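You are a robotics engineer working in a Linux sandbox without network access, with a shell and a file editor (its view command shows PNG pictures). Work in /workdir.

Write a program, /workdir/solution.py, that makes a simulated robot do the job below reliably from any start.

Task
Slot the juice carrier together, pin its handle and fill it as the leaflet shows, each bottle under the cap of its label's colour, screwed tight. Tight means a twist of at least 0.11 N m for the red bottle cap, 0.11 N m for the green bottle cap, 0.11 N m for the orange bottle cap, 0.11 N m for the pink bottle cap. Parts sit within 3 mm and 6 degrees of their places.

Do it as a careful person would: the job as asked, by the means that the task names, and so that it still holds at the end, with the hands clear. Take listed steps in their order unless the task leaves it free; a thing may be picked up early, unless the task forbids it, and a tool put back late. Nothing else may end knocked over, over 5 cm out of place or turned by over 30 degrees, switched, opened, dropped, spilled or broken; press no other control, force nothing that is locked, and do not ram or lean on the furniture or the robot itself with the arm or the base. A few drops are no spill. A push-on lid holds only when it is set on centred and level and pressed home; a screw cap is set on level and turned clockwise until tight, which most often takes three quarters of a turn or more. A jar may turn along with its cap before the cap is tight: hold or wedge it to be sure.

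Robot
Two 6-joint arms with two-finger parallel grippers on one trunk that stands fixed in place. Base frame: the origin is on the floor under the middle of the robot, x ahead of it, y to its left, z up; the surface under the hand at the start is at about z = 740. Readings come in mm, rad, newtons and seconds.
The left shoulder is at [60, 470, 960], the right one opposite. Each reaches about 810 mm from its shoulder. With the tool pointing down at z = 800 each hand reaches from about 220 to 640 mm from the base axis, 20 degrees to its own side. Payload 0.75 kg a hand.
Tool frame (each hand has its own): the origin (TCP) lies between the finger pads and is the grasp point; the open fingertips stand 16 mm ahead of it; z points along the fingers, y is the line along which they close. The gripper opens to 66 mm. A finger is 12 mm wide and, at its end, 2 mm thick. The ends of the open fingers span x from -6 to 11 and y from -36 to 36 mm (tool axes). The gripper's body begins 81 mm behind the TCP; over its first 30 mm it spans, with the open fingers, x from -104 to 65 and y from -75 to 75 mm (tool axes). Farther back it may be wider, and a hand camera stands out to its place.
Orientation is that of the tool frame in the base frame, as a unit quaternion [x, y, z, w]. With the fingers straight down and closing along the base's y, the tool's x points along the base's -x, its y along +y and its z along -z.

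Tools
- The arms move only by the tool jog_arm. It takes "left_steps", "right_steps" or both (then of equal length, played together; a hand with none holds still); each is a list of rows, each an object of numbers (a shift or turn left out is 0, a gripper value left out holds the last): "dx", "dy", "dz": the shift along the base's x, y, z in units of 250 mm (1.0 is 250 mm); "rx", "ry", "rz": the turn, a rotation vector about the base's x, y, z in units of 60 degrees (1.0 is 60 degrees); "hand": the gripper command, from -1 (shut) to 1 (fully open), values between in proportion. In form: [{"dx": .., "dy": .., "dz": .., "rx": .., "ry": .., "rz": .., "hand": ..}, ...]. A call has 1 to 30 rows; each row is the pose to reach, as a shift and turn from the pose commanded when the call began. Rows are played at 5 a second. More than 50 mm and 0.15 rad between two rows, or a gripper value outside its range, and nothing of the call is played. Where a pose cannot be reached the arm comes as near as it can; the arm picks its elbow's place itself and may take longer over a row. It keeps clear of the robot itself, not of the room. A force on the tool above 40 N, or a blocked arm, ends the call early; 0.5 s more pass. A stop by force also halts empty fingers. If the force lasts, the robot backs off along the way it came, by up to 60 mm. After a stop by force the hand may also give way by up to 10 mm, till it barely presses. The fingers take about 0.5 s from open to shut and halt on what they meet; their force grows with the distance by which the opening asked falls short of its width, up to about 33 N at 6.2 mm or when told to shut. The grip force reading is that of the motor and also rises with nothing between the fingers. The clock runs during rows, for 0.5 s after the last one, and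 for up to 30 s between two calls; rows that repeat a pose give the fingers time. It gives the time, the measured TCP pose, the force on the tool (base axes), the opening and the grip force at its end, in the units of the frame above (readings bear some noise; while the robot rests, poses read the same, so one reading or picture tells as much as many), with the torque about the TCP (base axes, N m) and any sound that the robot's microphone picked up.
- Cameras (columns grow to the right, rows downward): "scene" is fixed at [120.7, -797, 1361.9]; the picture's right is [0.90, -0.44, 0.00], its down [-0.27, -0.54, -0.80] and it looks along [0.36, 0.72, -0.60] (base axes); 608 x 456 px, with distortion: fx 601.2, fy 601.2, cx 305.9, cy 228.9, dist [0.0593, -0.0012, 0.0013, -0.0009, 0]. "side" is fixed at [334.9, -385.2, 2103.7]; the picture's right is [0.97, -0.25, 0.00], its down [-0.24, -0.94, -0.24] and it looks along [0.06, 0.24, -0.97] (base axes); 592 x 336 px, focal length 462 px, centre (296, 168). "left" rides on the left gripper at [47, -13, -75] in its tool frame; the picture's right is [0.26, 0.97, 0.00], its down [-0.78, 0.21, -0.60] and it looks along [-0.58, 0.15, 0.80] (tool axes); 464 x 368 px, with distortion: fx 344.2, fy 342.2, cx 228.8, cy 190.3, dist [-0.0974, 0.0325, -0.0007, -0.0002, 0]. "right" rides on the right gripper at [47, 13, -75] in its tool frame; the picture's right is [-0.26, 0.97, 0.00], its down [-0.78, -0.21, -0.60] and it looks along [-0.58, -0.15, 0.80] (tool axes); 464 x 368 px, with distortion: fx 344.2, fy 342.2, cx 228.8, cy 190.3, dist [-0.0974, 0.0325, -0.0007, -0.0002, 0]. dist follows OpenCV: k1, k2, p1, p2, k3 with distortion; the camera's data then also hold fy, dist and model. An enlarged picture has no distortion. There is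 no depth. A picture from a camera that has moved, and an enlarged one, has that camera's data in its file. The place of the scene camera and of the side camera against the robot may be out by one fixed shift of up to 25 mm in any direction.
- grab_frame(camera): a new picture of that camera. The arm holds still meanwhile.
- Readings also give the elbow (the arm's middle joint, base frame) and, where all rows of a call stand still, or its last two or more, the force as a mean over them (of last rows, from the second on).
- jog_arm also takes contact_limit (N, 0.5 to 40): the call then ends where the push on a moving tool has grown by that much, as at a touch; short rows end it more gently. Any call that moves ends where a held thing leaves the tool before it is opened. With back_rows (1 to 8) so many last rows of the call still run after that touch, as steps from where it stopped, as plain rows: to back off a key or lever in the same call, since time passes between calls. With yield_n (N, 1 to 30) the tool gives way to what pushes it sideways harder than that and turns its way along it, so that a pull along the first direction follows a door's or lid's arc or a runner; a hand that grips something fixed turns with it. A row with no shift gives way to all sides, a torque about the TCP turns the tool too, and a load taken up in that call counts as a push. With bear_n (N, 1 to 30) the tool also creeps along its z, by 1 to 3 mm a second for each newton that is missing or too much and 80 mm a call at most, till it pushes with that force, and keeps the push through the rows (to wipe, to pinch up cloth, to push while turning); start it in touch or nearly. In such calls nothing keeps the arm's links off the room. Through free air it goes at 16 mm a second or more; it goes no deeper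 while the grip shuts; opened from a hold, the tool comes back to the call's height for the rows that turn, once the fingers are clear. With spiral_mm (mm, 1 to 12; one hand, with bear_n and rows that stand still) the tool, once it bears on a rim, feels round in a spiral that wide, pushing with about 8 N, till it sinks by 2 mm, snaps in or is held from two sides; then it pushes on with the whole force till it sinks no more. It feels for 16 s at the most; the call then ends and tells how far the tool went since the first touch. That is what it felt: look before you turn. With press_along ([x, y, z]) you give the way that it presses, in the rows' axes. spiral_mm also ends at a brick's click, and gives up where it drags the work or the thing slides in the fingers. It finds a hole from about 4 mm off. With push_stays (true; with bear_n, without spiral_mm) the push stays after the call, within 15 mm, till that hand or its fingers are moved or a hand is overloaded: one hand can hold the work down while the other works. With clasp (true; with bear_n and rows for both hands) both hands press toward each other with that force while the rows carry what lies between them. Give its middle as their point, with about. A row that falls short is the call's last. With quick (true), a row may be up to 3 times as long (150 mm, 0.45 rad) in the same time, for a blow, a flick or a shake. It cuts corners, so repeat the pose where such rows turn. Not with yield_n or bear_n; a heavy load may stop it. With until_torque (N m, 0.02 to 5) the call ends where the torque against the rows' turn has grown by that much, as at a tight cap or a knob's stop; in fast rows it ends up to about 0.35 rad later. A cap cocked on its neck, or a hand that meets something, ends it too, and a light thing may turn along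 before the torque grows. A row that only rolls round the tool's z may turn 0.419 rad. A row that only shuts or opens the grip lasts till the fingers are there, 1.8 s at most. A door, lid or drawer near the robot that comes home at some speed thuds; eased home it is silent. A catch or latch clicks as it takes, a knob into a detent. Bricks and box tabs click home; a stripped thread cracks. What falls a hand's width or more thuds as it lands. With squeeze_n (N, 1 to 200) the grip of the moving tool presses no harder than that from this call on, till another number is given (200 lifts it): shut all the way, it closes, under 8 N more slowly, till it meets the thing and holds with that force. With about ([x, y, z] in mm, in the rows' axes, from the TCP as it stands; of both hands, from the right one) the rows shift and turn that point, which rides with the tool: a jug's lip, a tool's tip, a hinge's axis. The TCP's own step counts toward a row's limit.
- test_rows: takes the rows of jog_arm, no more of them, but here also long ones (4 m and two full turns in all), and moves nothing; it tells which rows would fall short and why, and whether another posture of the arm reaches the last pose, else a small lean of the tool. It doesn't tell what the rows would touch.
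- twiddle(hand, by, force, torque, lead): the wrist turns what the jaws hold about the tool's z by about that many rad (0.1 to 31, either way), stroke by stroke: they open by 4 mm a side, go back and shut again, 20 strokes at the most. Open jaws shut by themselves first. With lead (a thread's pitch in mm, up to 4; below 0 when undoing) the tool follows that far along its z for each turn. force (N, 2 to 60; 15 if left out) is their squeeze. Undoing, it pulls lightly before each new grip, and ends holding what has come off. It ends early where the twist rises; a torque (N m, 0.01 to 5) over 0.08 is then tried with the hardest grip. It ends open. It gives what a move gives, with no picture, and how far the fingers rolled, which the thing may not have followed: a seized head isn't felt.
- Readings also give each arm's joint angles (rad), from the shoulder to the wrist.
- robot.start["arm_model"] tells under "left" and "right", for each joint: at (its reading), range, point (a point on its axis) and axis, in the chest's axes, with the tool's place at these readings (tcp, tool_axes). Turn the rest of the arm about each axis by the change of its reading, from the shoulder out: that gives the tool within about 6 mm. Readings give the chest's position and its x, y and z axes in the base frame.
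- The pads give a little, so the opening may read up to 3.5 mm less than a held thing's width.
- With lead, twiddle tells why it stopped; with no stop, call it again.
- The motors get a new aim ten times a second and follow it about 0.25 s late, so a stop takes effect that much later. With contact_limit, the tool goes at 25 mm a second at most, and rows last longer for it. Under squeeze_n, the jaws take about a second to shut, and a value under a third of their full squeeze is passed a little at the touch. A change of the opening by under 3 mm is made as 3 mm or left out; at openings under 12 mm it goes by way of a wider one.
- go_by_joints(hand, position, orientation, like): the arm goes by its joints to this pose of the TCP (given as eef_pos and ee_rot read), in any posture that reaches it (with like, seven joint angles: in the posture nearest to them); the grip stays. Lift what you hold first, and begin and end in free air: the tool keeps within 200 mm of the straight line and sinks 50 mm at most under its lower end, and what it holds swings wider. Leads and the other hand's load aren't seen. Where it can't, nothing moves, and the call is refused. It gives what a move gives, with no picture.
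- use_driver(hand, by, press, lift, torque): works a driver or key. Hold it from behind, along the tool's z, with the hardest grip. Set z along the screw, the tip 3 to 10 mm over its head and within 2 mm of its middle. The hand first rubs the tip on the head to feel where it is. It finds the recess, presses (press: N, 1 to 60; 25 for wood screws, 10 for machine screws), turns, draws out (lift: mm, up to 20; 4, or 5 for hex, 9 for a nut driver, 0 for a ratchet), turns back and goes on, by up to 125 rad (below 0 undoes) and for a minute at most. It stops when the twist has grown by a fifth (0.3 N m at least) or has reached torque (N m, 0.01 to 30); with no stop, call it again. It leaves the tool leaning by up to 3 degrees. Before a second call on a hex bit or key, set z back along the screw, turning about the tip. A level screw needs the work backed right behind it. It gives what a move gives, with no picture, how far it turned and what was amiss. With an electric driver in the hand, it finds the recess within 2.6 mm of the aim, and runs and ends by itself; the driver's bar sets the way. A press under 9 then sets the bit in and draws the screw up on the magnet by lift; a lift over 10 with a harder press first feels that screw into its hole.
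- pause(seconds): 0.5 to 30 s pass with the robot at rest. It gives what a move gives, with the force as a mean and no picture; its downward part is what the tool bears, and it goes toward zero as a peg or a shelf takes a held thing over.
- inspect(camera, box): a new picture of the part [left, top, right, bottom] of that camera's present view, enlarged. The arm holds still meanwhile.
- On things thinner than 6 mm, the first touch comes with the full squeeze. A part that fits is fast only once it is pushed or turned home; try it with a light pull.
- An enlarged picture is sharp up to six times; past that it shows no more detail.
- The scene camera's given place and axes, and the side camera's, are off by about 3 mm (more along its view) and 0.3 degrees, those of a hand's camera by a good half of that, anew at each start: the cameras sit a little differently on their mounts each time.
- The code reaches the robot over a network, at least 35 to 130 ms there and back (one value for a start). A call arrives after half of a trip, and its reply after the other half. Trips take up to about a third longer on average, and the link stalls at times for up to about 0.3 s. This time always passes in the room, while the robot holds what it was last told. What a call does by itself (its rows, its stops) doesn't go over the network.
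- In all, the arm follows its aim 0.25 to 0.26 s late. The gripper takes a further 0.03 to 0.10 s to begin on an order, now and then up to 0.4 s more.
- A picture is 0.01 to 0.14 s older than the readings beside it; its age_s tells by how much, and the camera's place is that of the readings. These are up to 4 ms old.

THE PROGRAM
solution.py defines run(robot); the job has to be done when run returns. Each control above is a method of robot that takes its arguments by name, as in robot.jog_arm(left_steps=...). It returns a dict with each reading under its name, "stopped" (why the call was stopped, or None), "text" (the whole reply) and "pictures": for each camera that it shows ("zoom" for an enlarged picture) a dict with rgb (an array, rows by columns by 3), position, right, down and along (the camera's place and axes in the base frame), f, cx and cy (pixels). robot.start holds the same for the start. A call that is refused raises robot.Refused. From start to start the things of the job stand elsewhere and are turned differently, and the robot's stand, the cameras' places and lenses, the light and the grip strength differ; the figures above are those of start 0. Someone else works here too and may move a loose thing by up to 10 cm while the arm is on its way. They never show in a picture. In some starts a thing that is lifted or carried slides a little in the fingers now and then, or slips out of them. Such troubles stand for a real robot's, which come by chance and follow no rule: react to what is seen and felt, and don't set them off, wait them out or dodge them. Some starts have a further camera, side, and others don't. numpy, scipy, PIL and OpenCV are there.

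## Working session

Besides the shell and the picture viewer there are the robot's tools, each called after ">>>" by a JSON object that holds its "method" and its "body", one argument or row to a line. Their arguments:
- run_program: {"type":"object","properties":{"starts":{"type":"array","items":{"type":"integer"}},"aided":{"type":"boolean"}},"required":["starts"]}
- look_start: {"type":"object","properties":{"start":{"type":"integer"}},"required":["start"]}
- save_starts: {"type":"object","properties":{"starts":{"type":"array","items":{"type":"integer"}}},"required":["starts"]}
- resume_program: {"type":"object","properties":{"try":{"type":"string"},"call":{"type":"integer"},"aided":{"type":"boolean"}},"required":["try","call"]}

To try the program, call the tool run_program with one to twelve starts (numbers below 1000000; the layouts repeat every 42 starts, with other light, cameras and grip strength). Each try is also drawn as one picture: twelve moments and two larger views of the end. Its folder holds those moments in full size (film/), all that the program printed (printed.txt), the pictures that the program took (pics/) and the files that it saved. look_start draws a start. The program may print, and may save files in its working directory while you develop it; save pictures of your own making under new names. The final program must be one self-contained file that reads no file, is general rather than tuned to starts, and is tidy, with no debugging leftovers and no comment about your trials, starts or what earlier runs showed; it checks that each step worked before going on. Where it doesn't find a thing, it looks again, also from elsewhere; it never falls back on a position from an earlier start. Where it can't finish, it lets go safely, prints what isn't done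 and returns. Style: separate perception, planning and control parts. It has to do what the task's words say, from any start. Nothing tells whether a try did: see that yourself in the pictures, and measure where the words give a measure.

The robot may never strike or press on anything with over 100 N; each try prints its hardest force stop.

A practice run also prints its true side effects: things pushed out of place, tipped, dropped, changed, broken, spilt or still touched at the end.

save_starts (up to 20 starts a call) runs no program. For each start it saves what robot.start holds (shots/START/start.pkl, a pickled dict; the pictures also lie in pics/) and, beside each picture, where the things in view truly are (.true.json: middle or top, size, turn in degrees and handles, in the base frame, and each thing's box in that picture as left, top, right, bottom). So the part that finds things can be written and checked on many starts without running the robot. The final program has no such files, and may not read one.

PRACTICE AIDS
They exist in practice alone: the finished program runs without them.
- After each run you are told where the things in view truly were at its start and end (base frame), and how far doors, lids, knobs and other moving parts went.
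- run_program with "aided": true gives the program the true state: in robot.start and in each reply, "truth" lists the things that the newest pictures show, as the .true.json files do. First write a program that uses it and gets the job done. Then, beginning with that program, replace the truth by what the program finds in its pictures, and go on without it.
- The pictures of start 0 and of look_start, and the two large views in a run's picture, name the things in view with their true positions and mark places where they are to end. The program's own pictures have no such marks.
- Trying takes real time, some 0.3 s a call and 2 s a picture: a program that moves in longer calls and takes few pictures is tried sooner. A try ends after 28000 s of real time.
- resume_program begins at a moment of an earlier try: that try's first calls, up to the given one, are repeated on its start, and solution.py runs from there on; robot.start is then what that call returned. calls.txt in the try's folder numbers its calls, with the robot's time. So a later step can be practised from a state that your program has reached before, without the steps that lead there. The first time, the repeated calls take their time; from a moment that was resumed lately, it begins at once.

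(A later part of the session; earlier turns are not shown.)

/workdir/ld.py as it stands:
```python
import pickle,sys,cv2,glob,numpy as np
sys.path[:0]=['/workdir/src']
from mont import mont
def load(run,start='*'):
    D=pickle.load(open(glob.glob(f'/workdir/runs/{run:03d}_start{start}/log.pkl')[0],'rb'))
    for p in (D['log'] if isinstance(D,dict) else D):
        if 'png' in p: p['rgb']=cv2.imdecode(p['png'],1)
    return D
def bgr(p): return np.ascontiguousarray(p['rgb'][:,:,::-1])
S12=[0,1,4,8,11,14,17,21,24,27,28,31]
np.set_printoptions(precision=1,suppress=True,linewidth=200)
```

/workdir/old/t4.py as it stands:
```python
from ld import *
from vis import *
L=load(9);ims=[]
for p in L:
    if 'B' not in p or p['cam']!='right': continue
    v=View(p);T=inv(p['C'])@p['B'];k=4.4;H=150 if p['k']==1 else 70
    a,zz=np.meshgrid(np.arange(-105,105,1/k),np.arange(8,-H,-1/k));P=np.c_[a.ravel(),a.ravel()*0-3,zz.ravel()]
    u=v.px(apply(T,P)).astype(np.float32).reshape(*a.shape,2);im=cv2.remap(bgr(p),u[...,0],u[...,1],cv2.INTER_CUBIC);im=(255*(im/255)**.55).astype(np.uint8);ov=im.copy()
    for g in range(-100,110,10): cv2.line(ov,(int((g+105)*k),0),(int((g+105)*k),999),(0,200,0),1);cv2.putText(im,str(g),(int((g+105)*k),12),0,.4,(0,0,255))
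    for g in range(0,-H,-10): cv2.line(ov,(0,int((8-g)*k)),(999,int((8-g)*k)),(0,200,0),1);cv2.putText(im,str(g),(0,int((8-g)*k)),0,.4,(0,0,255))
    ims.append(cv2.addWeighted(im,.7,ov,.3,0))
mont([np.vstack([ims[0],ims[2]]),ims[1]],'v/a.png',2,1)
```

```bash
cd /workdir; cat src/e_plan.py
```

```text
from d_find import *
# ======================================================================== planning

PAD = 2.0               # tool x of the middle of the finger pads
TIP = 16.0              # tool z of the fingertips
APPROACH = 45.0         # length of the last straight stretch to a grasp
BLOCKED = 4.0           # cost of having to move a loose thing out of the way
THICKNESS = {'cross': 6, 'side': 6, 'handle': 6, 'pin': 16, 'bottle': 26, 'cap': 30, 'floor': 2 * FORK_Y}


class Scene:
    """What stands on the table, as last seen."""

    def __init__(self, things, front, left):
        self.things, self.front, self.left = things, front, left
        self.carrier = things[0]
        self.cargo = []

    def fixed(self, but=()):
        return solids([thing for thing in self.things if not thing.loose], but)

    def loose(self, but=()):
        return [thing for thing in self.things if thing.loose and thing not in but]

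    def solids(self, but=()):
        return solids(self.things, but)

    def move_carrier(self, T):
        for thing in self.cargo:
            thing.T = T @ inv(self.carrier.T) @ thing.T
        self.carrier.T = T

    def build_in(self, thing, place):
        self.things.remove(thing)
        self.carrier.shape = self.carrier.shape.plus(thing.shape, place)

    def on_table(self, points, margin):
        return (points[..., 0] > self.front + margin) & (points[..., 1] < self.left - margin)


def clearance(parts, poses, obstacles, enough=20.0):
    """Least distance from obstacles of solids that ride at each of the poses, up to enough."""
    shape, poses = poses.shape[:-2], poses.reshape(-1, 4, 4)
    R, p = poses[:, :3, :3], poses[:, :3, 3]
    least = np.full(len(poses), float(enough))
    for part in parts:
        centres = R @ part.centre + p
        for obstacle in obstacles:
            near = np.flatnonzero((obstacle.distance(centres) < part.radius + enough) & (least > -3))
            if not len(near):
                continue
            normals = obstacle.planes[:, :3] @ R[near]
            offsets = (p[near] @ obstacle.planes[:, :3].T + obstacle.planes[:, 3])[..., None]
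            close = (normals @ part.corners.T + offsets).min(2).max(1) < least[near]
            near, normals, offsets = near[close], normals[close], offsets[close]
            edges = (normals @ part.points.T + offsets).max(1).min(1) - part.growth
            corners = part.distance((obstacle.corners - p[near, None]) @ R[near]).min(1) - obstacle.growth
            least[near] = np.minimum(least[near], np.minimum(edges, corners))
    return least.reshape(shape)


def height_of(parts, poses):
    """How far the lowest corner of the solids is above the table."""
    return np.min([(poses[..., 2, :3] @ part.corners.T).min(-1) - part.growth for part in parts], 0) \
        + poses[..., 2, 3] - TABLE


def risk(chain, poses, width, fixed, loose):
    """Cost of having the gripper at each pose: strain, narrow gaps, and loose things in the way."""
    parts = gripper(width)
    cost = np.where(height_of(parts, poses) > 1, chain.strain(poses), np.inf)
    ok = np.isfinite(cost)
    room, elbow_room = clearance(parts, poses[ok], fixed, 12), clearance(parts, poses[ok], loose, 15)
    cost[ok] += np.where(room > -1, 2 * np.exp(-room / 2.5), np.inf) + BLOCKED * np.exp(-(elbow_room - 3).clip(0) / 3)
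    return cost


def in_the_way(parts, poses, things, margin):
    return [thing for thing in things if clearance(parts, poses, thing.hulls(), margin).min() < margin]


def grip_at(point, tilt, flip, beyond, azimuth=0.0):
    """Tool pose, in a thing's frame, with the pads on a point and the fingertips somewhat beyond it."""
    return shift(point) @ pointing(azimuth, tilt * DEG, flip * np.pi) @ shift(-PAD, 0, beyond - TIP)


def grips(kind):
    """The ways to hold a kind of thing, and their costs.  The fingers close along the thing's y."""
    points, tilts, beyond = {
        'cross': ([(s, 0, WALL - 9) for s in (-26, 26)], (0, 10, 20, 30, 40), 9),
        'side': ([(s, 0, WALL - 7) for s in (-54, -44, -32, -24, 24)], (0, 15, 25, 35, 45, 55), 7),
        'handle': ([(s, 0, HANDLE_TOP - 9) for s in (-22, 0)], (0, 15, 30, 45), 12),
        'pin': ([(0, 0, 1)], (-20, -10, 0, 10, 20, 30, 40), 5),
        'bottle': ([(0, 0, BOTTLE_TOP - 7)], (0, 12, 20, 28, 36, 45), 6),
        'cap': ([(0, 0, 9)], (0, 12, 20, 28, 36, 45), 5)}[kind]
    options = list(itertools.product(points, tilts, (0, 1)))
    return (np.array([grip_at(point, tilt, flip, beyond) for point, tilt, flip in options]),
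            np.array([(tilt / 50) ** 2 + (point[0] / 70) ** 2 + .15 * flip for point, tilt, flip in options]))


def likenesses(kind):
    """The turns about its upright axis that leave a thing the same."""
    count = 16 if kind in ROUND else 1 if kind == 'pin' else 2
    return np.array([spin(Z * 2 * np.pi * k / count) for k in range(count)])


class Berth:
    """Where a thing is to go and the way there.

    Stations are (distance, pose of the thing against its goal), from the goal outward.
    The thing may be let go at the first few of them.
    """

    def __init__(self, goals, stations, stops=1, costs=0.0):
        self.goals, self.costs = np.reshape(goals, (-1, 4, 4)), np.ravel(costs)
        self.distances, self.offsets = np.array([d for d, _ in stations]), np.array([T for _, T in stations])
        self.stops = stops

    @staticmethod
    def from_above(goals, heights, **options):
        return Berth(goals, [(height, shift(0, 0, height)) for height in heights], **options)

    def offset(self, distance):
        k = np.clip(np.searchsorted(self.distances, distance) - 1, 0, len(self.distances) - 2)
        near, far = self.distances[k:k + 2]
        return between(self.offsets[k], self.offsets[k + 1], (distance - near) / (far - near))


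def berth_for(kind, carrier, place):
    """The berth of a part at its place in the carrier."""
    goal = carrier @ place
    if kind == 'pin':
        outward = -np.sign(place[0, 3]) * DEG
        return Berth(goal, [(d, shift(-d, 0, 0) @ spin(X * outward * roll))
                            for d, roll in ((0, 4), (4, 14), (12, 17), (22, 17), (32, 17), (42, 17))])
    heights, stops = {'cross': ((0, 10, 22), 1), 'side': ((0, 6, 12, 17, 30, 45, 62), 4),
                      'handle': ((0, 30, 62), 1), 'bottle': ((0, 20, 40, 64), 1), 'cap': ((0, 10, 22), 1)}[kind]
    return Berth.from_above(goal, heights, stops=stops)


Transfer = collections.namedtuple('Transfer', 'cost side grip likeness opening goal short blockers')


def openings(kind):
    """Openings of the fingers round a thing, and their costs."""
    return [(THICKNESS[kind] + play, cost) for play, cost in ((16, 0), (10, .15), (6, .4))]


def pick_path(tools):
    return np.array([tools @ shift(0, 0, -back) for back in (0, 15, 30, APPROACH)] + [shift(0, 0, 25) @ tools])


def pick_costs(scene, chain, thing, holds):
    """For each likeness of a thing and each grip: the cost of taking it, and the opening for that."""
    path = pick_path((thing.T @ likenesses(thing.kind))[:, None] @ holds)
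    fixed, loose = scene.fixed([thing]), solids(scene.loose([thing]))
    widths, extras = zip(*openings(thing.kind))
    costs = np.array([extra + risk(chain, path, width, fixed, loose).max(0) for width, extra in zip(widths, extras)])
    return costs.min(0), np.array(widths)[costs.argmin(0)]


def plan_transfer(scene, chains, thing, berth):
    """The best way to take a thing to a berth in one grip, or None."""
    holds, hold_costs = grips(thing.kind)
    turns = likenesses(thing.kind)
    goals = (berth.goals[:, None] @ turns).reshape(-1, 4, 4)
    goal_costs = np.repeat(berth.costs + np.zeros(len(berth.goals)), len(turns))
    release = openings(thing.kind)[-1][0]
    fixed, loose = scene.fixed([thing]), scene.loose([thing])
    best = None
    for side, chain in chains.items():
        picks, widths = pick_costs(scene, chain, thing, holds)
        for g in np.argsort(picks.min(0) + hold_costs):
            k = picks[:, g].argmin()
            if not picks[k, g] + hold_costs[g] < (best.cost if best else np.inf):
                break
            path = goals @ berth.offsets[:, None] @ holds[g]
            costs = np.maximum.accumulate(risk(chain, path, release, fixed, solids(loose))[::-1])[::-1]
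            costs = (costs + .05 * berth.distances[:, None] + goal_costs)[:berth.stops]
            stop, j = np.unravel_index(costs.argmin(), costs.shape)
            cost = picks[k, g] + hold_costs[g] + costs[stop, j]
            if cost < (best.cost if best else np.inf):
                blockers = in_the_way(gripper(widths[k, g]), pick_path(thing.T @ turns[k] @ holds[g]), loose, 3.5)
                blockers += [t for t in in_the_way(gripper(release), path[stop:, j], loose, 3.5) if t not in blockers]
                best = Transfer(cost, side, holds[g], turns[k], widths[k, g], goals[j], berth.distances[stop], blockers)
    return best


def plan_parking(scene, chains, thing, takers, keep_out=(), count=5):
    """A berth on free parts of the table from where one of the takers can fetch a thing with ease."""
    places = grid((scene.front, 700), (-560, scene.left), 14, np.arange(8) * np.pi / 4 if thing.kind == 'pin' else [0])
    places = places[scene.on_table(places, 45)]
    poses = np.array([flat(*place, TABLE + 8 * (thing.kind == 'pin')) for place in places])
    middles = (poses @ [15 * (thing.kind == 'pin'), 0, 0, 1])[:, :3]
    room = np.full(len(places), np.inf)
    for hulls, spare in [(keep_out, 12)] + [(other.hulls(), 25) for other in scene.things if other is not thing]:
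        for hull in hulls:
            top = hull.corners[:, 2].max() - TABLE
            tall = 22 * (top > 45) + 14 * (thing.kind == 'bottle')
            for z in (10, 45):
                room = np.minimum(room, hull.distance(middles * [1, 1, 0] + (TABLE + z) * Z) - 20 - spare - tall)
    holds = grips(thing.kind)[0]
    useful = likenesses(thing.kind)[::4] @ holds[4]
    strain = np.min([chains[side].strain(poses[:, None] @ useful).min(1) for side in takers], 0)
    reach = np.min([chain.strain(poses[:, None] @ useful).min(1) for chain in chains.values()
                    if np.isfinite(pick_costs(scene, chain, thing, holds)[0]).any()] + [np.inf + room], 0)
    costs = strain + np.minimum(reach, 2) + np.exp(-room.clip(0) / 20) + np.linalg.norm(middles - thing.T[:3, 3], axis=1) / 600
    found = peaks(places, np.where(room > 0, 1 / costs, 0), 0, 40, count)
    goals = [flat(*place, poses[0, 2, 3]) for place, _ in found]
    return goals and Berth.from_above(goals, (0, 15, 35), costs=[1 / score for _, score in found])


# ------------------------------------------------------------------------ caps

Stroke = collections.namedtuple('Stroke', 'cost side grip start sweep')
CAP_SET = BOTTLE_TOP - 8       # height of a cap's rim above its bottle's foot when it is set on
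CAP_OPENING = 37.0


def cap_grip(tilt, flip):
    return grip_at((0, 0, 8), tilt, flip, 8)


def plan_strokes(scene, chains, bottle, cap):
    """The grip and the clockwise sweep with which a cap is best screwed down in its cell, or None."""
    step = 5 * DEG
    yaws = np.arange(72) * -step
    frames = np.array([flat(*bottle.T[:2, 3], yaw, bottle.T[2, 3] + CAP_SET - 4) for yaw in yaws])
    fixed, loose = scene.fixed([bottle, cap]), solids(scene.loose([bottle, cap]))
    best = None
    for side, tilt, flip in itertools.product(chains, (16, 22, 28, 34), (0, 1)):
        costs = risk(chains[side], frames @ cap_grip(tilt, flip), CAP_OPENING, fixed, loose)
        rolls = chains[side].solve(frames @ cap_grip(tilt, flip))[:, 5]
        for length in range(4, 15):
            windows = (np.arange(72)[:, None] + np.arange(length + 1)) % 72
            total = costs[windows].max(1) + 12 / length + (tilt / 35) ** 2 + .2 * flip
            total[~(np.ptp(rolls[windows], axis=1) < 2.5)] = np.inf
            if total.min() < (best.cost if best else np.inf):
                best = Stroke(total.min(), side, cap_grip(tilt, flip), yaws[total.argmin()], length * step)
    return best


# ------------------------------------------------------------------------ where to work

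def job_cost(chains, sites, options):
    """For each site, the least cost of a job; an option is (side, tool poses against the carrier, cost)."""
    best = np.full(len(sites), np.inf)
    for side, tools, cost in sorted(options, key=lambda option: option[2]):
        open_ = np.flatnonzero(best > cost + .05)
        best[open_] = np.minimum(best[open_], cost + chains[side].strain(sites[open_, None] @ tools).max(1))
    return best


def board_options(scene, chains, board, place):
    holds, costs = grips(board.kind)
    berth = berth_for(board.kind, np.eye(4), place)
    options = []
    for side, chain in chains.items():
        picks = np.minimum(pick_costs(scene, chain, board, holds)[0].min(0), np.inf) + costs
        options += [(side, berth.goals[0] @ turn @ berth.offsets[[0, -1]] @ holds[g], picks[g] - picks.min())
                    for g in np.argsort(picks)[:10] if np.isfinite(picks[g]) for turn in likenesses(board.kind)]
    return options


def pin_options(place):
    berth = berth_for('pin', np.eye(4), place)
    return [(side, berth.goals[0] @ berth.offsets[[0, -1]] @ grip_at((0, 0, 1), tilt, flip, 5), (tilt / 20) ** 2 / 3)
            for side in SIDES for tilt in (0, 10, 20) for flip in (0, 1)]


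def cell_options(chains, place, things):
    """The ends of a stroke on the cap in a cell; an arm that cannot reach the things needs them handed over."""
    options = []
    for side, chain in chains.items():
        handed = sum(not np.isfinite(chain.strain(t.T @ likenesses(t.kind) @ grips(t.kind)[0][6])).any() for t in things)
        for tilt, flip in itertools.product((22, 34), (0, 1)):
            ends = [place @ flat(0, 0, yaw * DEG, CAP_SET + up) @ cap_grip(tilt, flip)
                    for yaw, up in ((-24, 0), (24, 0), (0, 60))]
            options.append((side, np.array(ends), .8 * handed + (tilt - 22) / 25 + .2 * flip))
    return options


def footprint(margin):
    return [block((-102 - margin, 102 + margin), (-68 - margin, 68 + margin), (0, 60), 12)]


def site_room(scene, sites):
    """Distance of the carrier at each site from the things that have to stay and from the table's edges."""
    corners = footprint(0)[0].corners @ sites[..., :3, :3].swapaxes(-1, -2) + sites[..., None, :3, 3]
    edges = np.minimum(corners[..., 0].min(-1) - scene.front, scene.left - corners[..., 1].max(-1))
    stay = solids([thing for thing in scene.things if thing.kind in ('rack', 'leaflet', 'stranger')])
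    return np.minimum(edges, clearance(footprint(0), sites, stay, 30))


def crowding(scene, sites, margin):
    """For each loose thing, at which sites it would be in the way."""
    return {thing: clearance(footprint(0), sites, thing.hulls(), 80) < (margin if thing.kind == 'bottle' else 10)
            for thing in scene.loose()}


def rank_sites(scene, chains, now, later, margin):
    """Sites for the carrier, the best first, with their costs.

    The jobs of now have to be within reach; those of later had better be.  The present site is among them.
    """
    here = scene.carrier.T
    places = grid((scene.front + 75, 560), (-260, 200), 16, yaw_of(here) + np.arange(24) * 15 * DEG)
    sites = np.array([flat(*place) for place in places])
    sites = np.concatenate([[here], sites[site_room(scene, sites) > 13]])
    costs = np.zeros(len(sites))
    for options in now:
        costs += job_cost(chains, sites, options)
        sites, costs = sites[np.isfinite(costs)], costs[np.isfinite(costs)]
    costs += np.minimum(sum(job_cost(chains, sites, options) for options in later), 3.5)
    shifts = np.linalg.norm(sites[:, :3, 3] - here[:3, 3], axis=1)
    turns = np.abs(wrap(np.arctan2(sites[:, 1, 0], sites[:, 0, 0]) - yaw_of(here)))
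    costs += (shifts + turns > 0) * (1 + shifts / 250 + turns / 1.5) + .7 * sum(crowding(scene, sites, margin).values())
    return [(sites[k], costs[k]) for k in np.argsort(costs)]


Drag = collections.namedtuple('Drag', 'cost side grip sites blockers')


def carrier_grips(pinned):
    """Grips on the pinned handle, or else on a fork."""
    if pinned:
        holds, costs = grips('handle')
        return np.concatenate(HANDLE_PLACE @ likenesses('handle')[:, None] @ holds), np.tile(costs, 2)
    options = list(itertools.product((-FORK_X, FORK_X), range(4), (0, 20, 35, 48), (0, 1)))
    return (np.array([grip_at((x, 0, FORK_TOP - 11), tilt, flip, 9, k * np.pi / 2) for x, k, tilt, flip in options]),
            np.array([(tilt / 50) ** 2 + .2 * (k % 2) + .15 * flip for _, k, tilt, flip in options]))


def drag_ways(here, site):
    """Ways over the table from one site to another, each as poses at most 12 mm and 6 degrees apart."""
    start = np.r_[here[:2, 3], yaw_of(here)]
    change = np.r_[site[:2, 3] - here[:2, 3], wrap(yaw_of(site) - yaw_of(here))]
    detours = [(0, 0)] + [(r * np.cos(a), r * np.sin(a)) for r in (35, 70) for a in np.arange(8) * np.pi / 4]
    for (first, last), detour in itertools.product(((.5, .5), (0, 0), (1, 1), (.2, .8)), detours):
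        vias = [start + np.r_[change[:2] * share + detour, change[2] * turned]
                for share, turned in ((first, .5 * (first == .5)), (last, 1 - .5 * (first == .5)))]
        corners = [start] + vias + [start + change]
        legs = [np.linspace(a, b, int(np.ceil(np.abs((b - a) / [9, 9, .1]).max())) + 1)[1:]
                for a, b in zip(corners, corners[1:])]
        yield np.array([flat(*place) for place in np.vstack([[start]] + legs)])


def plan_drag(scene, chains, site, pinned, margin):
    """A drag of the carrier to a site, or as far towards it as one grip goes; None where there is no way."""
    holds, hold_costs = carrier_grips(pinned)
    width = 20 if pinned else 38
    ways = []
    for sites in drag_ways(scene.carrier.T, site):
        room = site_room(scene, sites)
        if (room > np.minimum(room[0] - 1 + np.arange(len(sites)), 9)).all():
            blockers = [thing for thing, at in crowding(scene, sites, 14).items() if at.any()]
            blockers += [thing for thing, at in crowding(scene, site[None], margin).items() if at[0] and thing not in blockers]
            ways.append((len(sites) / 25 + .7 * len(blockers), sites, blockers))
    best = None
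    fixed, loose = scene.fixed([scene.carrier]), scene.loose()
    for way_cost, sites, blockers in sorted(ways, key=lambda way: way[0])[:4]:
        rest = [thing for thing in loose if thing not in blockers]
        for side, chain in chains.items():
            tools = sites[:, None] @ holds
            costs = risk(chain, tools, width, fixed, solids(rest))
            costs[0] = risk(chain, pick_path(tools[0]), width, fixed, solids(rest)).max(0)
            costs[1:][~(np.abs(np.diff(chain.solve(tools), axis=0)).max(-1) < .5)] = np.inf
            undone = 1 - np.arange(len(sites)) / max(len(sites) - 1, 1)
            costs = np.maximum.accumulate(costs) + hold_costs + way_cost + (2 * (undone > 0) + 6 * undone)[:, None]
            costs[:min(4, len(sites) - 1)] = np.inf
            end, g = np.unravel_index(costs.argmin(), costs.shape)
            if costs[end, g] < (best.cost if best else np.inf):
                swept = np.concatenate([pick_path(tools[0, g]), tools[:end + 1, g]])
                best = Drag(costs[end, g], side, holds[g], sites[:end + 1], blockers + in_the_way(gripper(width), swept, rest, 4))
    return best


# ------------------------------------------------------------------------ routes and viewpoints

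def raised(chain, q, height):
    """Joints with the tool higher up, and nearer to the shoulder if need be."""
    T = chain.tool(q)
    inward = unit((chain.shoulder - T[:3, 3]) * [1, 1, 0])
    for back in (0, 20, 45, 80):
        higher = shift(Z * height + inward * back) @ T
        if np.isfinite(chain.strain(higher)) and np.abs(chain.solve(higher) - q).max() < 1.2:
            return chain.solve(higher)
    return q


def joint_line(chain, a, b, step):
    """Joint angles from a (left out) to b, with the tool moving by about a step or less between them."""
    sweep = np.abs(b - a) @ [450, 450, 400, 150, 200, 100]
    tools = [chain.tool(q) for q in np.linspace(a, b, int(sweep / 150) + 2)]
    longest = max(max(gap(A, B), 260 * np.linalg.norm(untwist(inv(A) @ B)[3:])) for A, B in zip(tools, tools[1:]))
    return np.linspace(a, b, int(longest * (len(tools) - 1) / step) + 2)[1:]


def plan_route(chain, start, end, parts, obstacles, rest):
    """Corners, in joint angles, of a way that keeps the solids of the hand clear; None if there is none."""
    lifts = [(0, 0), (30, 30), (70, 0), (0, 70), (70, 70), (130, 50), (50, 130), (130, 130), (200, 120), (120, 200)]
    ways = [[raised(chain, start, a), raised(chain, end, b)] for a, b in lifts]
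    ways += [[raised(chain, start, h), raised(chain, (start + end) / 2, 2 * h), raised(chain, end, h)] for h in (50, 110)]
    ways += [[raised(chain, start, h), rest, raised(chain, end, h)] for h in (0, 70, 150)]
    best, best_slack = None, -12
    for vias in ways:
        corners = [start]
        for q in vias + [end]:
            if np.abs(q - corners[-1]).max() > 1e-6:
                corners.append(q)
        line = [start] + [q for a, b in zip(corners, corners[1:]) for q in joint_line(chain, a, b, 14)]
        poses = np.array([chain.tool(q) for q in line])
        room = np.minimum(clearance(parts, poses, obstacles, 22), height_of(parts, poses))
        travel = np.r_[0, np.cumsum(np.linalg.norm(np.diff(poses[:, :3, 3], axis=0), axis=1))]
        need = np.minimum(np.minimum(room[0] + .15 * travel, room[-1] + .15 * (travel[-1] - travel)) - 1.5, 20)
        slack = (room - need).min()
        if slack >= 0:
            return corners[1:]
        if slack > best_slack and room.min() > min(room[0], room[-1], 5) - 2:
            best, best_slack = corners[1:], slack
    return best


def viewpoints(chain, target, distances, obstacles):
    """Tool poses, well within reach and clear of things, from which the hand's camera sees a point; their strain."""
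    outward = np.arctan2(*(target - chain.shoulder)[1::-1])
    poses = np.array([chain.looking_at(target, outward + azimuth * DEG, tilt * DEG, distance, roll * DEG)
                      for azimuth in range(-100, 101, 20) for tilt in (-30, -12, 6, 24, 42)
                      for distance in distances for roll in (-45, 0, 45)])
    poses = poses[(chain.strain(poses) < .9) & (height_of(gripper(66), poses) > 45)]
    poses = poses[clearance(gripper(66), poses, obstacles, 35) >= 35]
    return poses, chain.strain(poses)


def plan_view(chain, target, points, radius, obstacles, sights=()):
    """The tool pose from which most of the points are seen, across the lines of sight that there are already."""
    poses, strain = viewpoints(chain, target, max(3.2 * radius, 200) * np.array([1, 1.35, 1.8]), obstacles)
    eyes = (poses @ chain.mount)[:, :3, 3]
    near = [hull for hull in obstacles if hull.distance(target) < 450]
    worth = np.exp(-.4 * strain) * np.linalg.norm(eyes - target, axis=1) ** -.4
    for sight in sights:
        worth *= .25 + np.linalg.norm(np.cross(unit(target - eyes), sight), axis=1)
    best, best_worth = None, 0
    for k in np.argsort(-worth)[:120]:
        if worth[k] > best_worth:
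            seen = worth[k] * np.mean(~hidden(points, eyes[k], near)) ** 1.5
            if seen > best_worth:
                best, best_worth = poses[k], seen
    return best


def plan_calibration(chain, target, count):
    """Joint angles, as unlike each other as can be, from which the hand's camera sees a point from well above."""
    poses, _ = viewpoints(chain, target, (290, 360, 430), [])
    poses = poses[(height_of(gripper(66), poses) > 185) & (poses[:, 0, 3] < 560)]
    joints, chosen = chain.solve(poses), []
    apart = -np.linalg.norm(joints - joints.mean(0), axis=1)
    while len(chosen) < min(count, len(joints)):
        chosen.append(joints[apart.argmax()])
        apart = np.min([np.linalg.norm((joints - q) * [2, 2, 1.5, 1, 1, .5], axis=1) for q in chosen], 0)
    return chosen
```

```bash
cd /workdir; cat t5.py; cat exp/arm.py
```

```text
from dbg import *
from e_plan import *
import time,copy
def world(s):
    W=pickle.load(open(f'old/world{s}.pkl','rb'));th=[Thing(k,T@spin(Z*np.pi/2*(k=='pin')),c) for k,T,c in W['things']]
    return Scene(th,*W['table']),{h:Chain(h,W['errors'][h]) for h in SIDES}
def desc(p):
    if p is None: return 'NONE'
    G=p.grip;return f"{p.side[0]}{p.cost:.1f}/t{np.arccos(-G[2,2])/DEG:.0f}"+(f"s{(G@[2,0,8,1])[0]:.0f}o{p.opening}-{p.short}{p.blockers or ''}" if hasattr(p,'short') else f"w{p.sweep/DEG:.0f}" if hasattr(p,'sweep') else f"n{len(p.sites)}{p.blockers}")
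if __name__=='__main__':
  for s in (map(int,sys.argv[1:]) if sys.argv[1:] else S12):
    sc,ch=world(s);t0=time.time();B=[t for t in sc.things if t.kind in('cross','side','handle')];PL=CROSS_PLACES+SIDE_PLACES+[HANDLE_PLACE]
    now=[];s2=copy.copy(sc);s2.things=[t for t in sc.things if not t.loose]
    for b,p in zip(B,PL): now.append(board_options(s2,ch,b,p));s2.things.remove(b)
    now+=[pin_options(p) for p in PIN_PLACES];later=[cell_options(ch,p,[t for t in sc.things if t.colour==c]) for c,p in CELLS.items()]
    R=rank_sites(sc,ch,now,later,45);T=sc.carrier.T
    print(s,'from',T[:2,3],round(yaw_of(T)/DEG),'sites',len(R),[len(o) for o in now],'%.1fs'%(time.time()-t0),end=' ')
    if not R: print();continue
    site,c=R[0];d=plan_drag(sc,ch,site,False,45);print('to',site[:2,3],round(yaw_of(site)/DEG),'%.1f'%c,desc(d),'%.1fs'%(time.time()-t0))
    for b in d.blockers if d else []:
        be=plan_parking(sc,ch,b,['right'],[h.moved(T) for T in list(d.sites[::3])+[site] for h in footprint(0)]);p=be and plan_transfer(sc,ch,b,be);print('    park',b,desc(p),p and p.goal[:2,3])
        if p: b.T=p.goal
    sc.move_carrier(site);out=[]
    for b,pl in list(zip(B,PL))+list(zip([t for t in sc.things if t.kind=='pin'],PIN_PLACES)):
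        out.append(desc(plan_transfer(sc,ch,b,berth_for(b.kind,site,pl))));sc.build_in(b,pl)
    print('   ',*out,'%.1fs'%(time.time()-t0))
    R=rank_sites(sc,ch,later,[],25);site2,c=R[0]
    if gap(site2,site)>0: print('    then',site2[:2,3],round(yaw_of(site2)/DEG),'%.1f'%c,desc(plan_drag(sc,ch,site2,True,25)));sc.move_carrier(site2)
    out=[]
    for kind in ROUND:
        for c,pl in CELLS.items():
            b=[t for t in sc.things if t.colour==c and t.kind==kind][0];pl=pl@shift(0,0,CAP_SET*(kind=='cap'));out.append(desc(plan_transfer(sc,ch,b,berth_for(kind,site2,pl))));b.T=site2@pl;b.loose=False
            if kind=='cap': out.append(desc(plan_strokes(sc,ch,[t for t in sc.things if t.colour==c][0],b)))
    print('   ',*out,'%.1fs'%(time.time()-t0))
np.set_printoptions(precision=1,suppress=True,linewidth=200)
X,Y,Z=np.eye(3)
def frames(h,q):
    s=SG[h];A=Rz(s*q[0]);S=np.array([60,-470*s,960.]);E=S+A@Ry(q[1])@[59.55,0,300];F=A@Ry(q[1]+q[2]);W=E+F@[0,0,300.];G=F@Rz(s*q[3]);R=G@Ry(q[4])@Rz(s*q[5])
    return [S,S,E,W,W,W],[s*Z,A[:,1],A[:,1],s*F[:,2],G[:,1],s*R[:,2]],R
def grav(h,q):
    P,A,R=frames(h,q);ms=[(1,.79,P[1]+(P[2]-P[1])*.7),(2,.32,P[2]+(P[3]-P[2])*.35),(3,.41,P[2]+(P[3]-P[2])*.85),(4,.115,P[3]+R[:,2]*40),(5,.7,P[3]+R[:,2]*110+R[:,0]*-10)]
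    return np.array([sum(m*9.81*np.cross(c-P[j],-Z)@A[j]/1000 for k,m,c in ms if k>=j) for j in range(6)])
def jac(h,q):
    P,A,R=frames(h,q);p=P[3]+R[:,2]*199.8;return np.array([np.r_[np.cross(A[j],p-P[j]),A[j]] for j in range(6)]).T
def fuse(r,h):
    q=q6(r,h);T=fk(h,q);E=rd(r,h);e=np.r_[E[:3,3]-T[:3,3],lg(E[:3,:3]@T[:3,:3].T)];w=1/np.array([.12]*3+[.0015]*3);J=jac(h,q)*w[:,None]
    return q+np.linalg.solve(J.T@J+np.diag(1/np.array([.0006,.0006,.0006,.0007,.0007,.0007])**2),J.T@(e*w))
SAG=np.array([0,2.6,2.2,11,8,0])*1e-3;W0=np.array([1.5,0,0,2.5,3,3])*1e-3;W1=np.array([0,1.8,1.7,2,2,0])*1e-3;SOFT=np.array([4,5.8,5.8,24,13,40])*1e-3
def err(A,B): return np.r_[A[:3,3]-B[:3,3],np.degrees(lg(A[:3,:3]@B[:3,:3].T))]
class Arm:
    def __init__(s,bot,h,offs):
        s.b=bot;s.h=h;s.offs=np.array(offs);s.res=np.zeros((2,6));s.dir=np.zeros(6);s.push=np.zeros(3);s.resync()
    @property
    def q(s): return fuse(s.b.r,s.h)+s.offs
    @property
    def T(s): return fk(s.h,s.q)
    def tau(s):
        P,A,R=frames(s.h,s.q);F=np.array(s.b.r[s.h+'_ft_force']);M=np.array(s.b.r[s.h+'_moment']);return np.array([A[j]@(np.cross((P[3]-P[j])/1000,F) if j<3 else M) for j in range(6)])
    def resync(s):
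        s.b.cmd[s.h]=rd(s.b.r,s.h);s.c=s.q;s.hid=(grav(s.h,s.q)*1e-3*[0,2,2,10,8,0]+s.tau()*SOFT*[0,1,1,0,0,0]);s.dir[:]=0;s.goal=s.T
    def lead(s,q,d):
        g=grav(s.h,q);return s.hid-SAG*g+d*(W0+W1*np.abs(g))+np.where(d>0,s.res[1],np.where(d<0,s.res[0],s.res.mean(0)))
    def joints(s,T):
        q=ik(s.h,T);s.hid=np.zeros(6);s.c=q+s.lead(q,np.zeros(6));s.b.joints(s.h,fk(s.h,s.c-s.offs));s.dir[:]=0;s.goal=T.copy()
    def rows(s,qs,hand=None):
        C=s.b.cmd[s.h];rows=[];at=s.q;c=s.c.copy();d=s.dir.copy()
        for q in qs:
            mv=np.abs(q-at)>np.array([.0006,.0007,.0008,.0015,.0015,.003]);d=np.where(mv,np.sign(q-at),d);at=np.where(mv,q,at);c=np.where(mv,q+s.lead(q,d),c)
            T=fk(s.h,c+SOFT*(jac(s.h,q)[:3].T@s.push/1000)-s.offs);v=np.r_[(T[:3,3]-C[:3,3])/250,lg(T[:3,:3]@C[:3,:3].T)/np.radians(60)];row=dict(zip(('dx','dy','dz','rx','ry','rz'),map(float,v)))
            if hand is not None: row['hand']=hand
            rows.append(row)
        return rows,c,d,T
    def follow(s,qs,hand=None,learn=True,**kw):
        q0=s.q;rows,c,d,T=s.rows(qs,hand)
        s.b.r=s.b.robot.jog_arm(**{s.h+'_steps':rows},**kw);s.b.cmd[s.h]=T;s.c=c;s.dir=d
        if 'commanded pose is now' in s.b.r['text']: print('   STOP',s.b.r['stopped']);s.resync();return
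        if learn and not s.push.any():
            q=s.q;e=(c-q)-s.lead(q,d);moved=(q-q0)*d>.0015;k=(d>0).astype(int)
            for j in range(6):
                if moved[j] or e[j]*d[j]>0: s.res[k[j],j]+=e[j]*(.7 if moved[j] else 1)
    def line(s,T,step=25,hold=1,**kw):
        A=s.T;d=T[:3,3]-A[:3,3];w=lg(T[:3,:3]@A[:3,:3].T);n=int(max(1,np.ceil(np.linalg.norm(d)/step),np.ceil(np.linalg.norm(w)/.1)))
        qs=[ik(s.h,pose(rv(w*k/n)@A[:3,:3],A[:3,3]+d*k/n)) for k in list(range(1,n+1))+[n]*hold];s.goal=T.copy()
        for i in range(0,len(qs),30): s.follow(qs[i:i+30],**kw)
    def settle(s,T,tol=.5,n=6,log=False):
        for k in range(n):
            e=err(s.T,T)
            if log: print('    settle',k,e,(s.q-ik(s.h,T))*1e3)
            if np.linalg.norm(e[:3])<tol and np.linalg.norm(e[3:])<.4: break
            s.line(T)
    def up(s,dz,**kw): s.line(pose(np.eye(3),[0,0,dz])@s.goal,**kw)
    def grip(s,v,n=3,**kw): s.b.grip(s.h,v,n,**kw)
    def show(s,t=''):
        r=s.b.r;h=s.h;print(t,r['time_s'],s.T[:3,3],'err',err(s.T,s.goal),'F',r[h+'_ft_force'],'M',r[h+'_moment'],'w',r[h+'_gripper_width'],r[h+'_gripper_force'],[l for l in r['text'].split('\n') if not l.startswith(('left_','right_','chest','time_s','left joints','right joints','stops so'))])
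def truth(b,name=None,cam='scene'):
    p=b.snap(cam,tag='truth');return [(t['name'],t['centre'],t['yaw'],t['tilt']) for t in p['truth'] if name is None or any(n in t['name'] for n in name.split('|'))]
def zoom(b,cam,P,half,tag='z'):
    p=b.snap(cam,tag='pre');d=np.array(P)-p['position'];z=d@p['along'];u=p['cx']+p['f']*(d@p['right'])/z;v=p['cy']+p['f']*(d@p['down'])/z;k=p['f']*half/z;H,W=p['rgb'].shape[:2]
    return b.snap(cam,[max(0,u-k),max(0,v-k*.78),min(W,u+k),min(H,v+k*.78)],tag)
def flat(x,y,yaw,z=740.): return pose(Rz(yaw),[x,y,z])
def tr(x,y,z): return pose(np.eye(3),[x,y,z])
OFFS={'left':np.array([.51,.7,-.73,.52,-1.5,2.1])*.01,'right':np.array([-.18,.3,.3,-1.9,1.87,1.37])*.01}
```

View /workdir/start0/pics/000_scene.png

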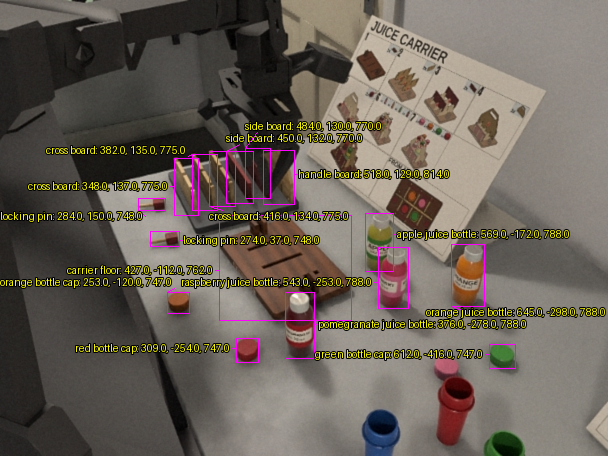

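```bash
cd /workdir; cat t4.py; cat t6.py; ls exp runs | tr '\n' ' '; cat exp/c1.py; sed -n 1,60p exp/base.py 2>/dev/null; time python t5.py 0 1 4
```

```text
from dbg import *
from d_find import *
import time
ims=[]
for s in (map(int,sys.argv[1:]) if sys.argv[1:] else S12):
    V,tr,cal=scene12(s);t0=time.time();F=flat(*cal.places[0])
    things=[Thing('floor',F)];R=find_rack(V,solids(things));things+=R;b=[t for t in tr if 'handle' in t['name']][0];print(s,'rack %.1f'%gap(b['T'],R[-1].T),end=' ')
    L=find_leaflet([v for v in V if v.p['tag']!='calib'],solids(things));print('leaf',L.T[:2,3],'%.2f'%refine(V,L,solids(things)),end=' ');things.append(L)
    for kind,cols in (('bottle',['green','orange','pink','red']),('cap',['green','orange','pink','red']),('pin',[None]*2)):
        for c in cols:
            t,m=find_loose(V,kind,c,solids(things))
            k=min([o for o in tr if kind in o['name'].split()[-1]],key=lambda o:gap(o['T'],t.T));d=inv(k['T']@shift(0,-15.5*(kind=='pin'),0))@t.T
            print('%.0f:%.0f'%(m*100,np.linalg.norm(d[:2,3]))+('/%.0f'%(yaw_of(d)/DEG) if kind=='pin' else ''),end=' ');things.append(t)
    print('label %.2f'%label_side(V,F,solids(things)),'table',np.array(find_table(V,things)),end=' ');things+=find_strangers(V,things);print(len(things)-19,'%.0fs'%(time.time()-t0))
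    im=draw(V[0],[(t.shape,t.T) for t in things],1)
    for t in things[19:]:
        for u in V[0].pixels(t.hulls()[0].points): cv2.circle(im,tuple(u.astype(int)),0,(255,0,255))
    ims.append(im)
    pickle.dump(dict(things=[(t.kind,t.T,t.colour) for t in things],table=find_table(V,[t for t in things if t.kind!='stranger']),errors=cal.errors),open(f'old/world{s}.pkl','wb'))
mont([ims[i] for i in(0,2,6,7,8,10)],'v/a.png',3,1)
from dbg import *
import time
out={}
for h in SIDES:
    d=[]
    for s in range(32):
        st=pickle.load(open(f'shots/{s}/start.pkl','rb'));p=st['pictures'][h] if 'pictures' in st else st[h];c=NOMINAL[h]
        d.append(untwist(inv(c.tool(c.joints_read(st,h))@c.mount)@View(p,h).given)*[1,1,1,1e3,1e3,1e3])
    print(h,np.mean(d,0).round(2).tolist(),np.std(d,0).round(2).tolist())
for s in S12:
    t0=time.time();D=load(12,s);tr=truths(D);F=[t for t in tr if 'floor' in t['name']][0];cal=Calibration();cal.places.append(np.r_[F['centre'][:2],F['yaw']*DEG]);ms=[];sh=SHAPES['floor']
    for p in [p for p in D['log'] if p['tag']=='calib']+[p for p in D['log'] if p['tag']=='fixed']:
        v=mkview(p,cal);n=cal.count(v.camera);T=flat(*cal.places[-1])
        if n<3: T=seek([v],sh,T,[steps(60,5),steps(60,5),0,0,0,steps(.12,.04)])
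        T=seek([v],sh,T,[steps(7.5,1.5),steps(7.5,1.5),steps(4,4),0,0,steps(.03,.015)])
        f=Fit(sh,T,spread(10,3));v.doubt=spread(0,0);align([v],[f],reach=4);ms.append(f.match)
        if f.match>.4: cal.add(v,f);m=cal.solve()
    print(s,'%.0fs'%(time.time()-t0),cal.places[0]-np.r_[F['centre'][:2],F['yaw']*DEG],'miss',np.round(m,1))
    out[s]=cal
pickle.dump(out,open('cal12.pkl','wb'))
exp: arm.py base.py c1.py e1.py e2.py e3.py e4.py e5.py e6.py vis.py  runs: 003_start0 004_start0 005_start11 006_start11 007_start11 008_start11 009_start11 010_start11 011_start11 012_start0 012_start1 012_start11 012_start14 012_start17 012_start21 012_start24 012_start27 012_start28 012_start31 012_start4 012_start8 import pickle
def run(robot):
    rng=np.random.default_rng(1);log=[];moves=[]
    st={'r':robot.start}
    cmd={h:CHAINS[h].tool(CHAINS[h].joints_read(robot.start,h)) for h in SIDES}
    def keep(r): return {k:v for k,v in r.items() if k not in('pictures','arm_model')}
    def joints(h,T):
        q=CHAINS[h].solve(T);st['r']=robot.go_by_joints(hand=h,position=T[:3,3].tolist(),orientation=Rotation.from_matrix(T[:3,:3]).as_quat().tolist(),like=np.insert(q,2,0).tolist());cmd[h]=T;moves.append((h,'j',[q],keep(st['r'])))
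    def path(h,q1,step=45,hold=0):
        c=CHAINS[h];q0=c.solve(cmd[h],0,0)
        for n in range(1,200):
            Ts=[c.tool(q0+(q1-q0)*k/n) for k in range(n+1)]
            if all(gap(a,b)<step and np.linalg.norm(rotvec(a[:3,:3]@b[:3,:3].T))<.14*step/45 for a,b in zip(Ts,Ts[1:])): break
        Ts=Ts[1:]+Ts[-1:]*hold
        for i in range(0,len(Ts),30):
            C=cmd[h];rows=[dict(zip(('dx','dy','dz','rx','ry','rz'),np.r_[(T[:3,3]-C[:3,3])/250,rotvec(T[:3,:3]@C[:3,:3].T)/(60*DEG)].tolist())) for T in Ts[i:i+30]]
            st['r']=robot.jog_arm(**{h+'_steps':rows});cmd[h]=Ts[i:i+30][-1];moves.append((h,step,[c.solve(T,0,0) for T in Ts[i:i+30]],keep(st['r'])))
            if st['r']['stopped']: print('stopped',st['r']['stopped'])
    def snap(cam,tag,box=None):
        try: r=robot.grab_frame(camera=cam) if box is None else robot.inspect(camera=cam,box=box)
        except robot.Refused as e: print(e);return
        p=dict(r['pictures'][cam if box is None else 'zoom']);p['png']=cv2.imencode('.png',p.pop('rgb'))[1];p.update(cam=cam,tag=tag,r=keep(st['r']),reply=keep(r));log.append(p);return r
    T={}
    for t in robot.start['truth']: T[t['name']]=t
    park={h:shift(230,-400*s,1040)@pointing(.4*s,.2) for h,s in SIDES.items()}
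    for h in SIDES: joints(h,park[h])
    for cam in('scene','side'):
        r=snap(cam,'fixed')
        if r:
            for t in r['truth']: T[t['name']]=t
    F=np.array(T['carrier floor']['centre'])*1.;F[2]=754
    for h,s in SIDES.items():
        c=CHAINS[h]
        for x,y,az,tilt,d in [(480,330,.1,.25,430),(600,120,.45,.35,450),(420,40,.75,.2,430),(290,120,.9,0,400)] if h=='left' else [(430,400,.0,.2,430),(620,300,.2,.35,450),(560,100,.5,.3,450),(400,100,.8,.15,430),(290,200,.8,0,400)]:
            path(h,c.solve(c.looking_at(np.array([x,-s*y,750.]),az*s,tilt,d)));snap(h,'survey')
        az0=np.arctan2(*(F-c.shoulder)[1::-1]);C=[]
        while len(C)<150:
            G=c.looking_at(F,az0+rng.uniform(-1,1),rng.uniform(-.2,.8),rng.uniform(260,440),rng.uniform(-.8,.8));q=c.solve(G,15,.2)
            if q is not None and q[4]>.35 and abs(q[3])<1.4 and G[2,3]>930: C.append(q)
        pick=[C[0]]
        while len(pick)<9: pick.append(max(C,key=lambda q:min(np.linalg.norm((q-p)*[2,2,1.5,1,1,.5]) for p in pick)))
        while pick:
            q0=c.solve(cmd[h],0,0);k=int(np.argmin([np.abs(q-q0).max() for q in pick]));path(h,pick.pop(k));snap(h,'calib')
        for k in range(3):
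            path(h,c.solve(shift([(330,-s*100,960),(430,-s*130,970),(300,-s*250,950)][k])@pointing(s*(.9,.3,1.5)[k],(0,.5,.3)[k])))
            for d in[(0,0,-20),(0,0,-3),(3,0,0),(0,6,0),(0,-8,0),(-8,0,0),(0,0,12)]: path(h,c.solve(shift(d)@cmd[h]),step=8)
        path(h,c.solve(park[h]))
    pickle.dump(dict(log=log,moves=moves,truth=robot.start['truth']),open('log.pkl','wb'))
import numpy as np, pickle, time
from scipy.spatial.transform import Rotation as Rot
def Rz(a):
    c,s=np.cos(a),np.sin(a);return np.array([[c,-s,0],[s,c,0],[0,0,1.]])
def Ry(a):
    c,s=np.cos(a),np.sin(a);return np.array([[c,0,s],[0,1,0],[-s,0,c]])
def Rx(a):
    c,s=np.cos(a),np.sin(a);return np.array([[1,0,0],[0,c,-s],[0,s,c]])
def pose(R,p):
    T=np.eye(4);T[:3,:3]=R;T[:3,3]=p;return T
def inv(T):
    return pose(T[:3,:3].T,-T[:3,:3].T@T[:3,3])
def rv(v): return Rot.from_rotvec(v).as_matrix()
def lg(R): return Rot.from_matrix(R).as_rotvec()
DOWN=np.diag([-1.,1,-1])
SG={'left':-1,'right':1}
LO=np.array([-3.05433,-1.81514,0.03491,-3.05433,-1.8326,-3.05433]);HI=np.array([3.05433,1.22173,3.10669,3.05433,2.19911,3.05433])
def fk(h,q):
    s=SG[h];A=Rz(s*q[0]);W=np.array([60,-470*s,960.])+A@(Ry(q[1])@[59.55,0,300]+Ry(q[1]+q[2])@[0,0,300.])
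    R=A@Ry(q[1]+q[2])@Rz(s*q[3])@Ry(q[4])@Rz(s*q[5]);return pose(R,W+R[:,2]*199.8)
def ik(h,T):
    s=SG[h];W=T[:3,3]-T[:3,2]*199.8-np.array([60,-470*s,960.]);az=np.arctan2(W[1],W[0]);r=np.hypot(W[0],W[1]);d=np.linalg.norm(W)
    a=np.hypot(59.55,300);b=300.
    if d>a+b-1: return None
    up=np.arctan2(r,W[2])-np.arccos((a*a+d*d-b*b)/(2*a*d));fo=np.arctan2(r,W[2])+np.arccos((b*b+d*d-a*a)/(2*b*d))
    q2=up-np.arctan2(59.55,300);M=(Rz(az)@Ry(fo)).T@T[:3,:3]
    q=np.array([s*az,q2,fo-q2,s*np.arctan2(M[1,2],M[0,2]),np.arccos(M[2,2]),s*np.arctan2(M[2,1],-M[2,0])])
    return q if np.all(q>LO+.03) and np.all(q<HI-.03) else None
def q6(r,h): return np.array(r[h+'_joint angles'])[[0,1,3,4,5,6]]
def rd(r,h): return pose(Rot.from_quat(r[h+'_ee_rot']).as_matrix(),r[h+'_eef_pos'])
def mount(h):
    s=SG[h];rt=np.array([-.2564*s,.9666,0]);al=np.array([-.5762,-.1531*s,.8028]);al/=np.linalg.norm(al);rt-=al*(rt@al);rt/=np.linalg.norm(rt)
    return pose(np.c_[rt,np.cross(al,rt),al],[47,12.6*s,-76.55])
class Bot:
    def __init__(s,robot):
        s.robot=robot;s.r=robot.start;s.cmd={h:rd(s.r,h) for h in SG};s.log=[]
    def joints(s,h,T):
        q=ik(h,T)
        s.r=s.robot.go_by_joints(hand=h,position=list(map(float,T[:3,3])),orientation=list(map(float,Rot.from_matrix(T[:3,:3]).as_quat())),like=[float(x) for x in np.insert(q,2,0)]);s.cmd[h]=T.copy()
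    def line(s,h,T,step=30,hold=0,hand=None,rstep=.14,**kw):
        C=s.cmd[h];d=T[:3,3]-C[:3,3];w=lg(T[:3,:3]@C[:3,:3].T)
        n=int(max(1,np.ceil(np.linalg.norm(d)/step),np.ceil(np.linalg.norm(w)/rstep)))
        rows=[]
        for k in list(range(1,n+1))+[n]*hold:
            v=np.r_[d/250,w/np.radians(60)]*k/n;row=dict(zip(('dx','dy','dz','rx','ry','rz'),map(float,v)))
            if hand is not None: row['hand']=hand
            rows.append(row)
        s.r=s.robot.jog_arm(**{h+'_steps':rows},**kw);s.cmd[h]=T.copy()
        if s.r['stopped']: print('stopped',s.r['stopped'])
        return s.r
    def shift(s,h,d,**kw):
        T=s.cmd[h].copy();T[:3,3]+=d;return s.line(h,T,**kw)
    def grip(s,h,v,n=4,**kw): return s.line(h,s.cmd[h],hold=n-1,hand=v,**kw)
    def snap(s,cam,box=None,tag=''):
        r=s.robot.grab_frame(camera=cam) if box is None else s.robot.inspect(camera=cam,box=[int(b) for b in box])
        p=dict(r['pictures'][cam if box is None else 'zoom']);p.update(cam=cam,tag=tag,r={k:v for k,v in s.r.items() if k not in('pictures','text','arm_model')},cmd={h:s.cmd[h].copy() for h in SG},truth=r.get('truth'))
        s.log.append(p);return p
    def save(s): pickle.dump(s.log,open('log.pkl','wb'))
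    def show(s,h,t=''):
        r=s.r;print(t,r['time_s'],r[h+'_eef_pos'],'err',(rd(r,h)[:3,3]-s.cmd[h][:3,3]).round(1),np.degrees(lg(rd(r,h)[:3,:3]@s.cmd[h][:3,:3].T)).round(1),'F',r[h+'_ft_force'],'M',r[h+'_moment'],'w',r[h+'_gripper_width'],r[h+'_gripper_force'],r['stopped'],[l for l in r['text'].split('\n') if not l.startswith(('left_','right_','chest','time_s','left joints','right joints'))])
0 from [ 425.4 -112.7] -86 sites 228 [36, 28, 28, 40, 28, 20, 12, 12] 0.9s to [ 358.7 -100. ] -101 5.4 r0.7/t0n11[] 1.8s
    l1.2/t10s-26o22-0 r2.0/t30s-26o16-0 r2.2/t40s-25o22-0 l2.4/t35s-25o22-6 l5.9/t45s-45o12-17 l1.1/t30s-20o22-0 NONE NONE 2.7s
    r1.1/t28s-1o42-0 r0.5/t12s-0o42-0 r0.4/t12s-0o42-0 r0.6/t20s-1o42-0 r1.0/t12s-1o46-0 r3.1/t16w30 r0.8/t12s-1o46-0 r2.8/t22w35 r0.8/t12s-1o46-0 r2.4/t28w45 r0.9/t12s-1o46-0 r2.6/t22w35 4.7s
1 from [560.6  22.8] 175 sites 140 [20, 20, 20, 20, 20, 20, 12, 12] 0.5s to [374.1  28. ] 175 8.2 l3.0/t20n22[pink bottle, green cap] 1.3s
    park pink bottle r1.7/t12s-0o42-0 [ 307.1 -266. ]
    park green cap r2.0/t12s-1o46-0 [ 461.1 -560. ]
    l0.9/t10s-26o22-0 l0.7/t0s-26o22-0 l0.6/t0s-26o22-0 l2.4/t35s-25o22-6 l5.8/t45s-45o12-17 l1.0/t30s2o22-0 NONE NONE 2.6s
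    r0.6/t12s-0o42-0 r0.5/t12s-0o42-0 NONE NONE r1.5/t20s-1o46-0 r2.5/t28w50 r1.2/t20s-1o46-0 r2.8/t22w40 l2.2/t36s-2o46-0 l2.5/t28w45 NONE l2.7/t22w35 4.2s
4 from [536.9  85.3] -172 sites 342 [20, 20, 20, 20, 20, 20, 12, 12] 0.6s to [395.  92.] -172 7.0 l1.9/t20n17[green bottle] 1.3s
    park green bottle r1.7/t12s-0o42-0 [ 452. -532.]
    l0.7/t0s-26o22-0 l0.6/t0s-26o22-0 l0.5/t0s-26o22-0 l2.2/t35s-25o22-6 l5.6/t45s-45o12-17 l0.4/t15s1o22-0 NONE NONE 2.2s
    then [379.  44.] 173 4.5 l0.6/t15n7[]
    r0.7/t20s-1o42-0 r1.7/t36s-1o42-0 l1.9/t36s-1o42-0 NONE r1.3/t20s-1o46-0 r2.5/t28w50 r1.0/t12s-1o46-0 r2.7/t22w40 NONE l2.5/t28w45 NONE l2.7/t22w35 4.6s
real	0m14.331s
user	0m13.855s
sys	0m0.474s
```

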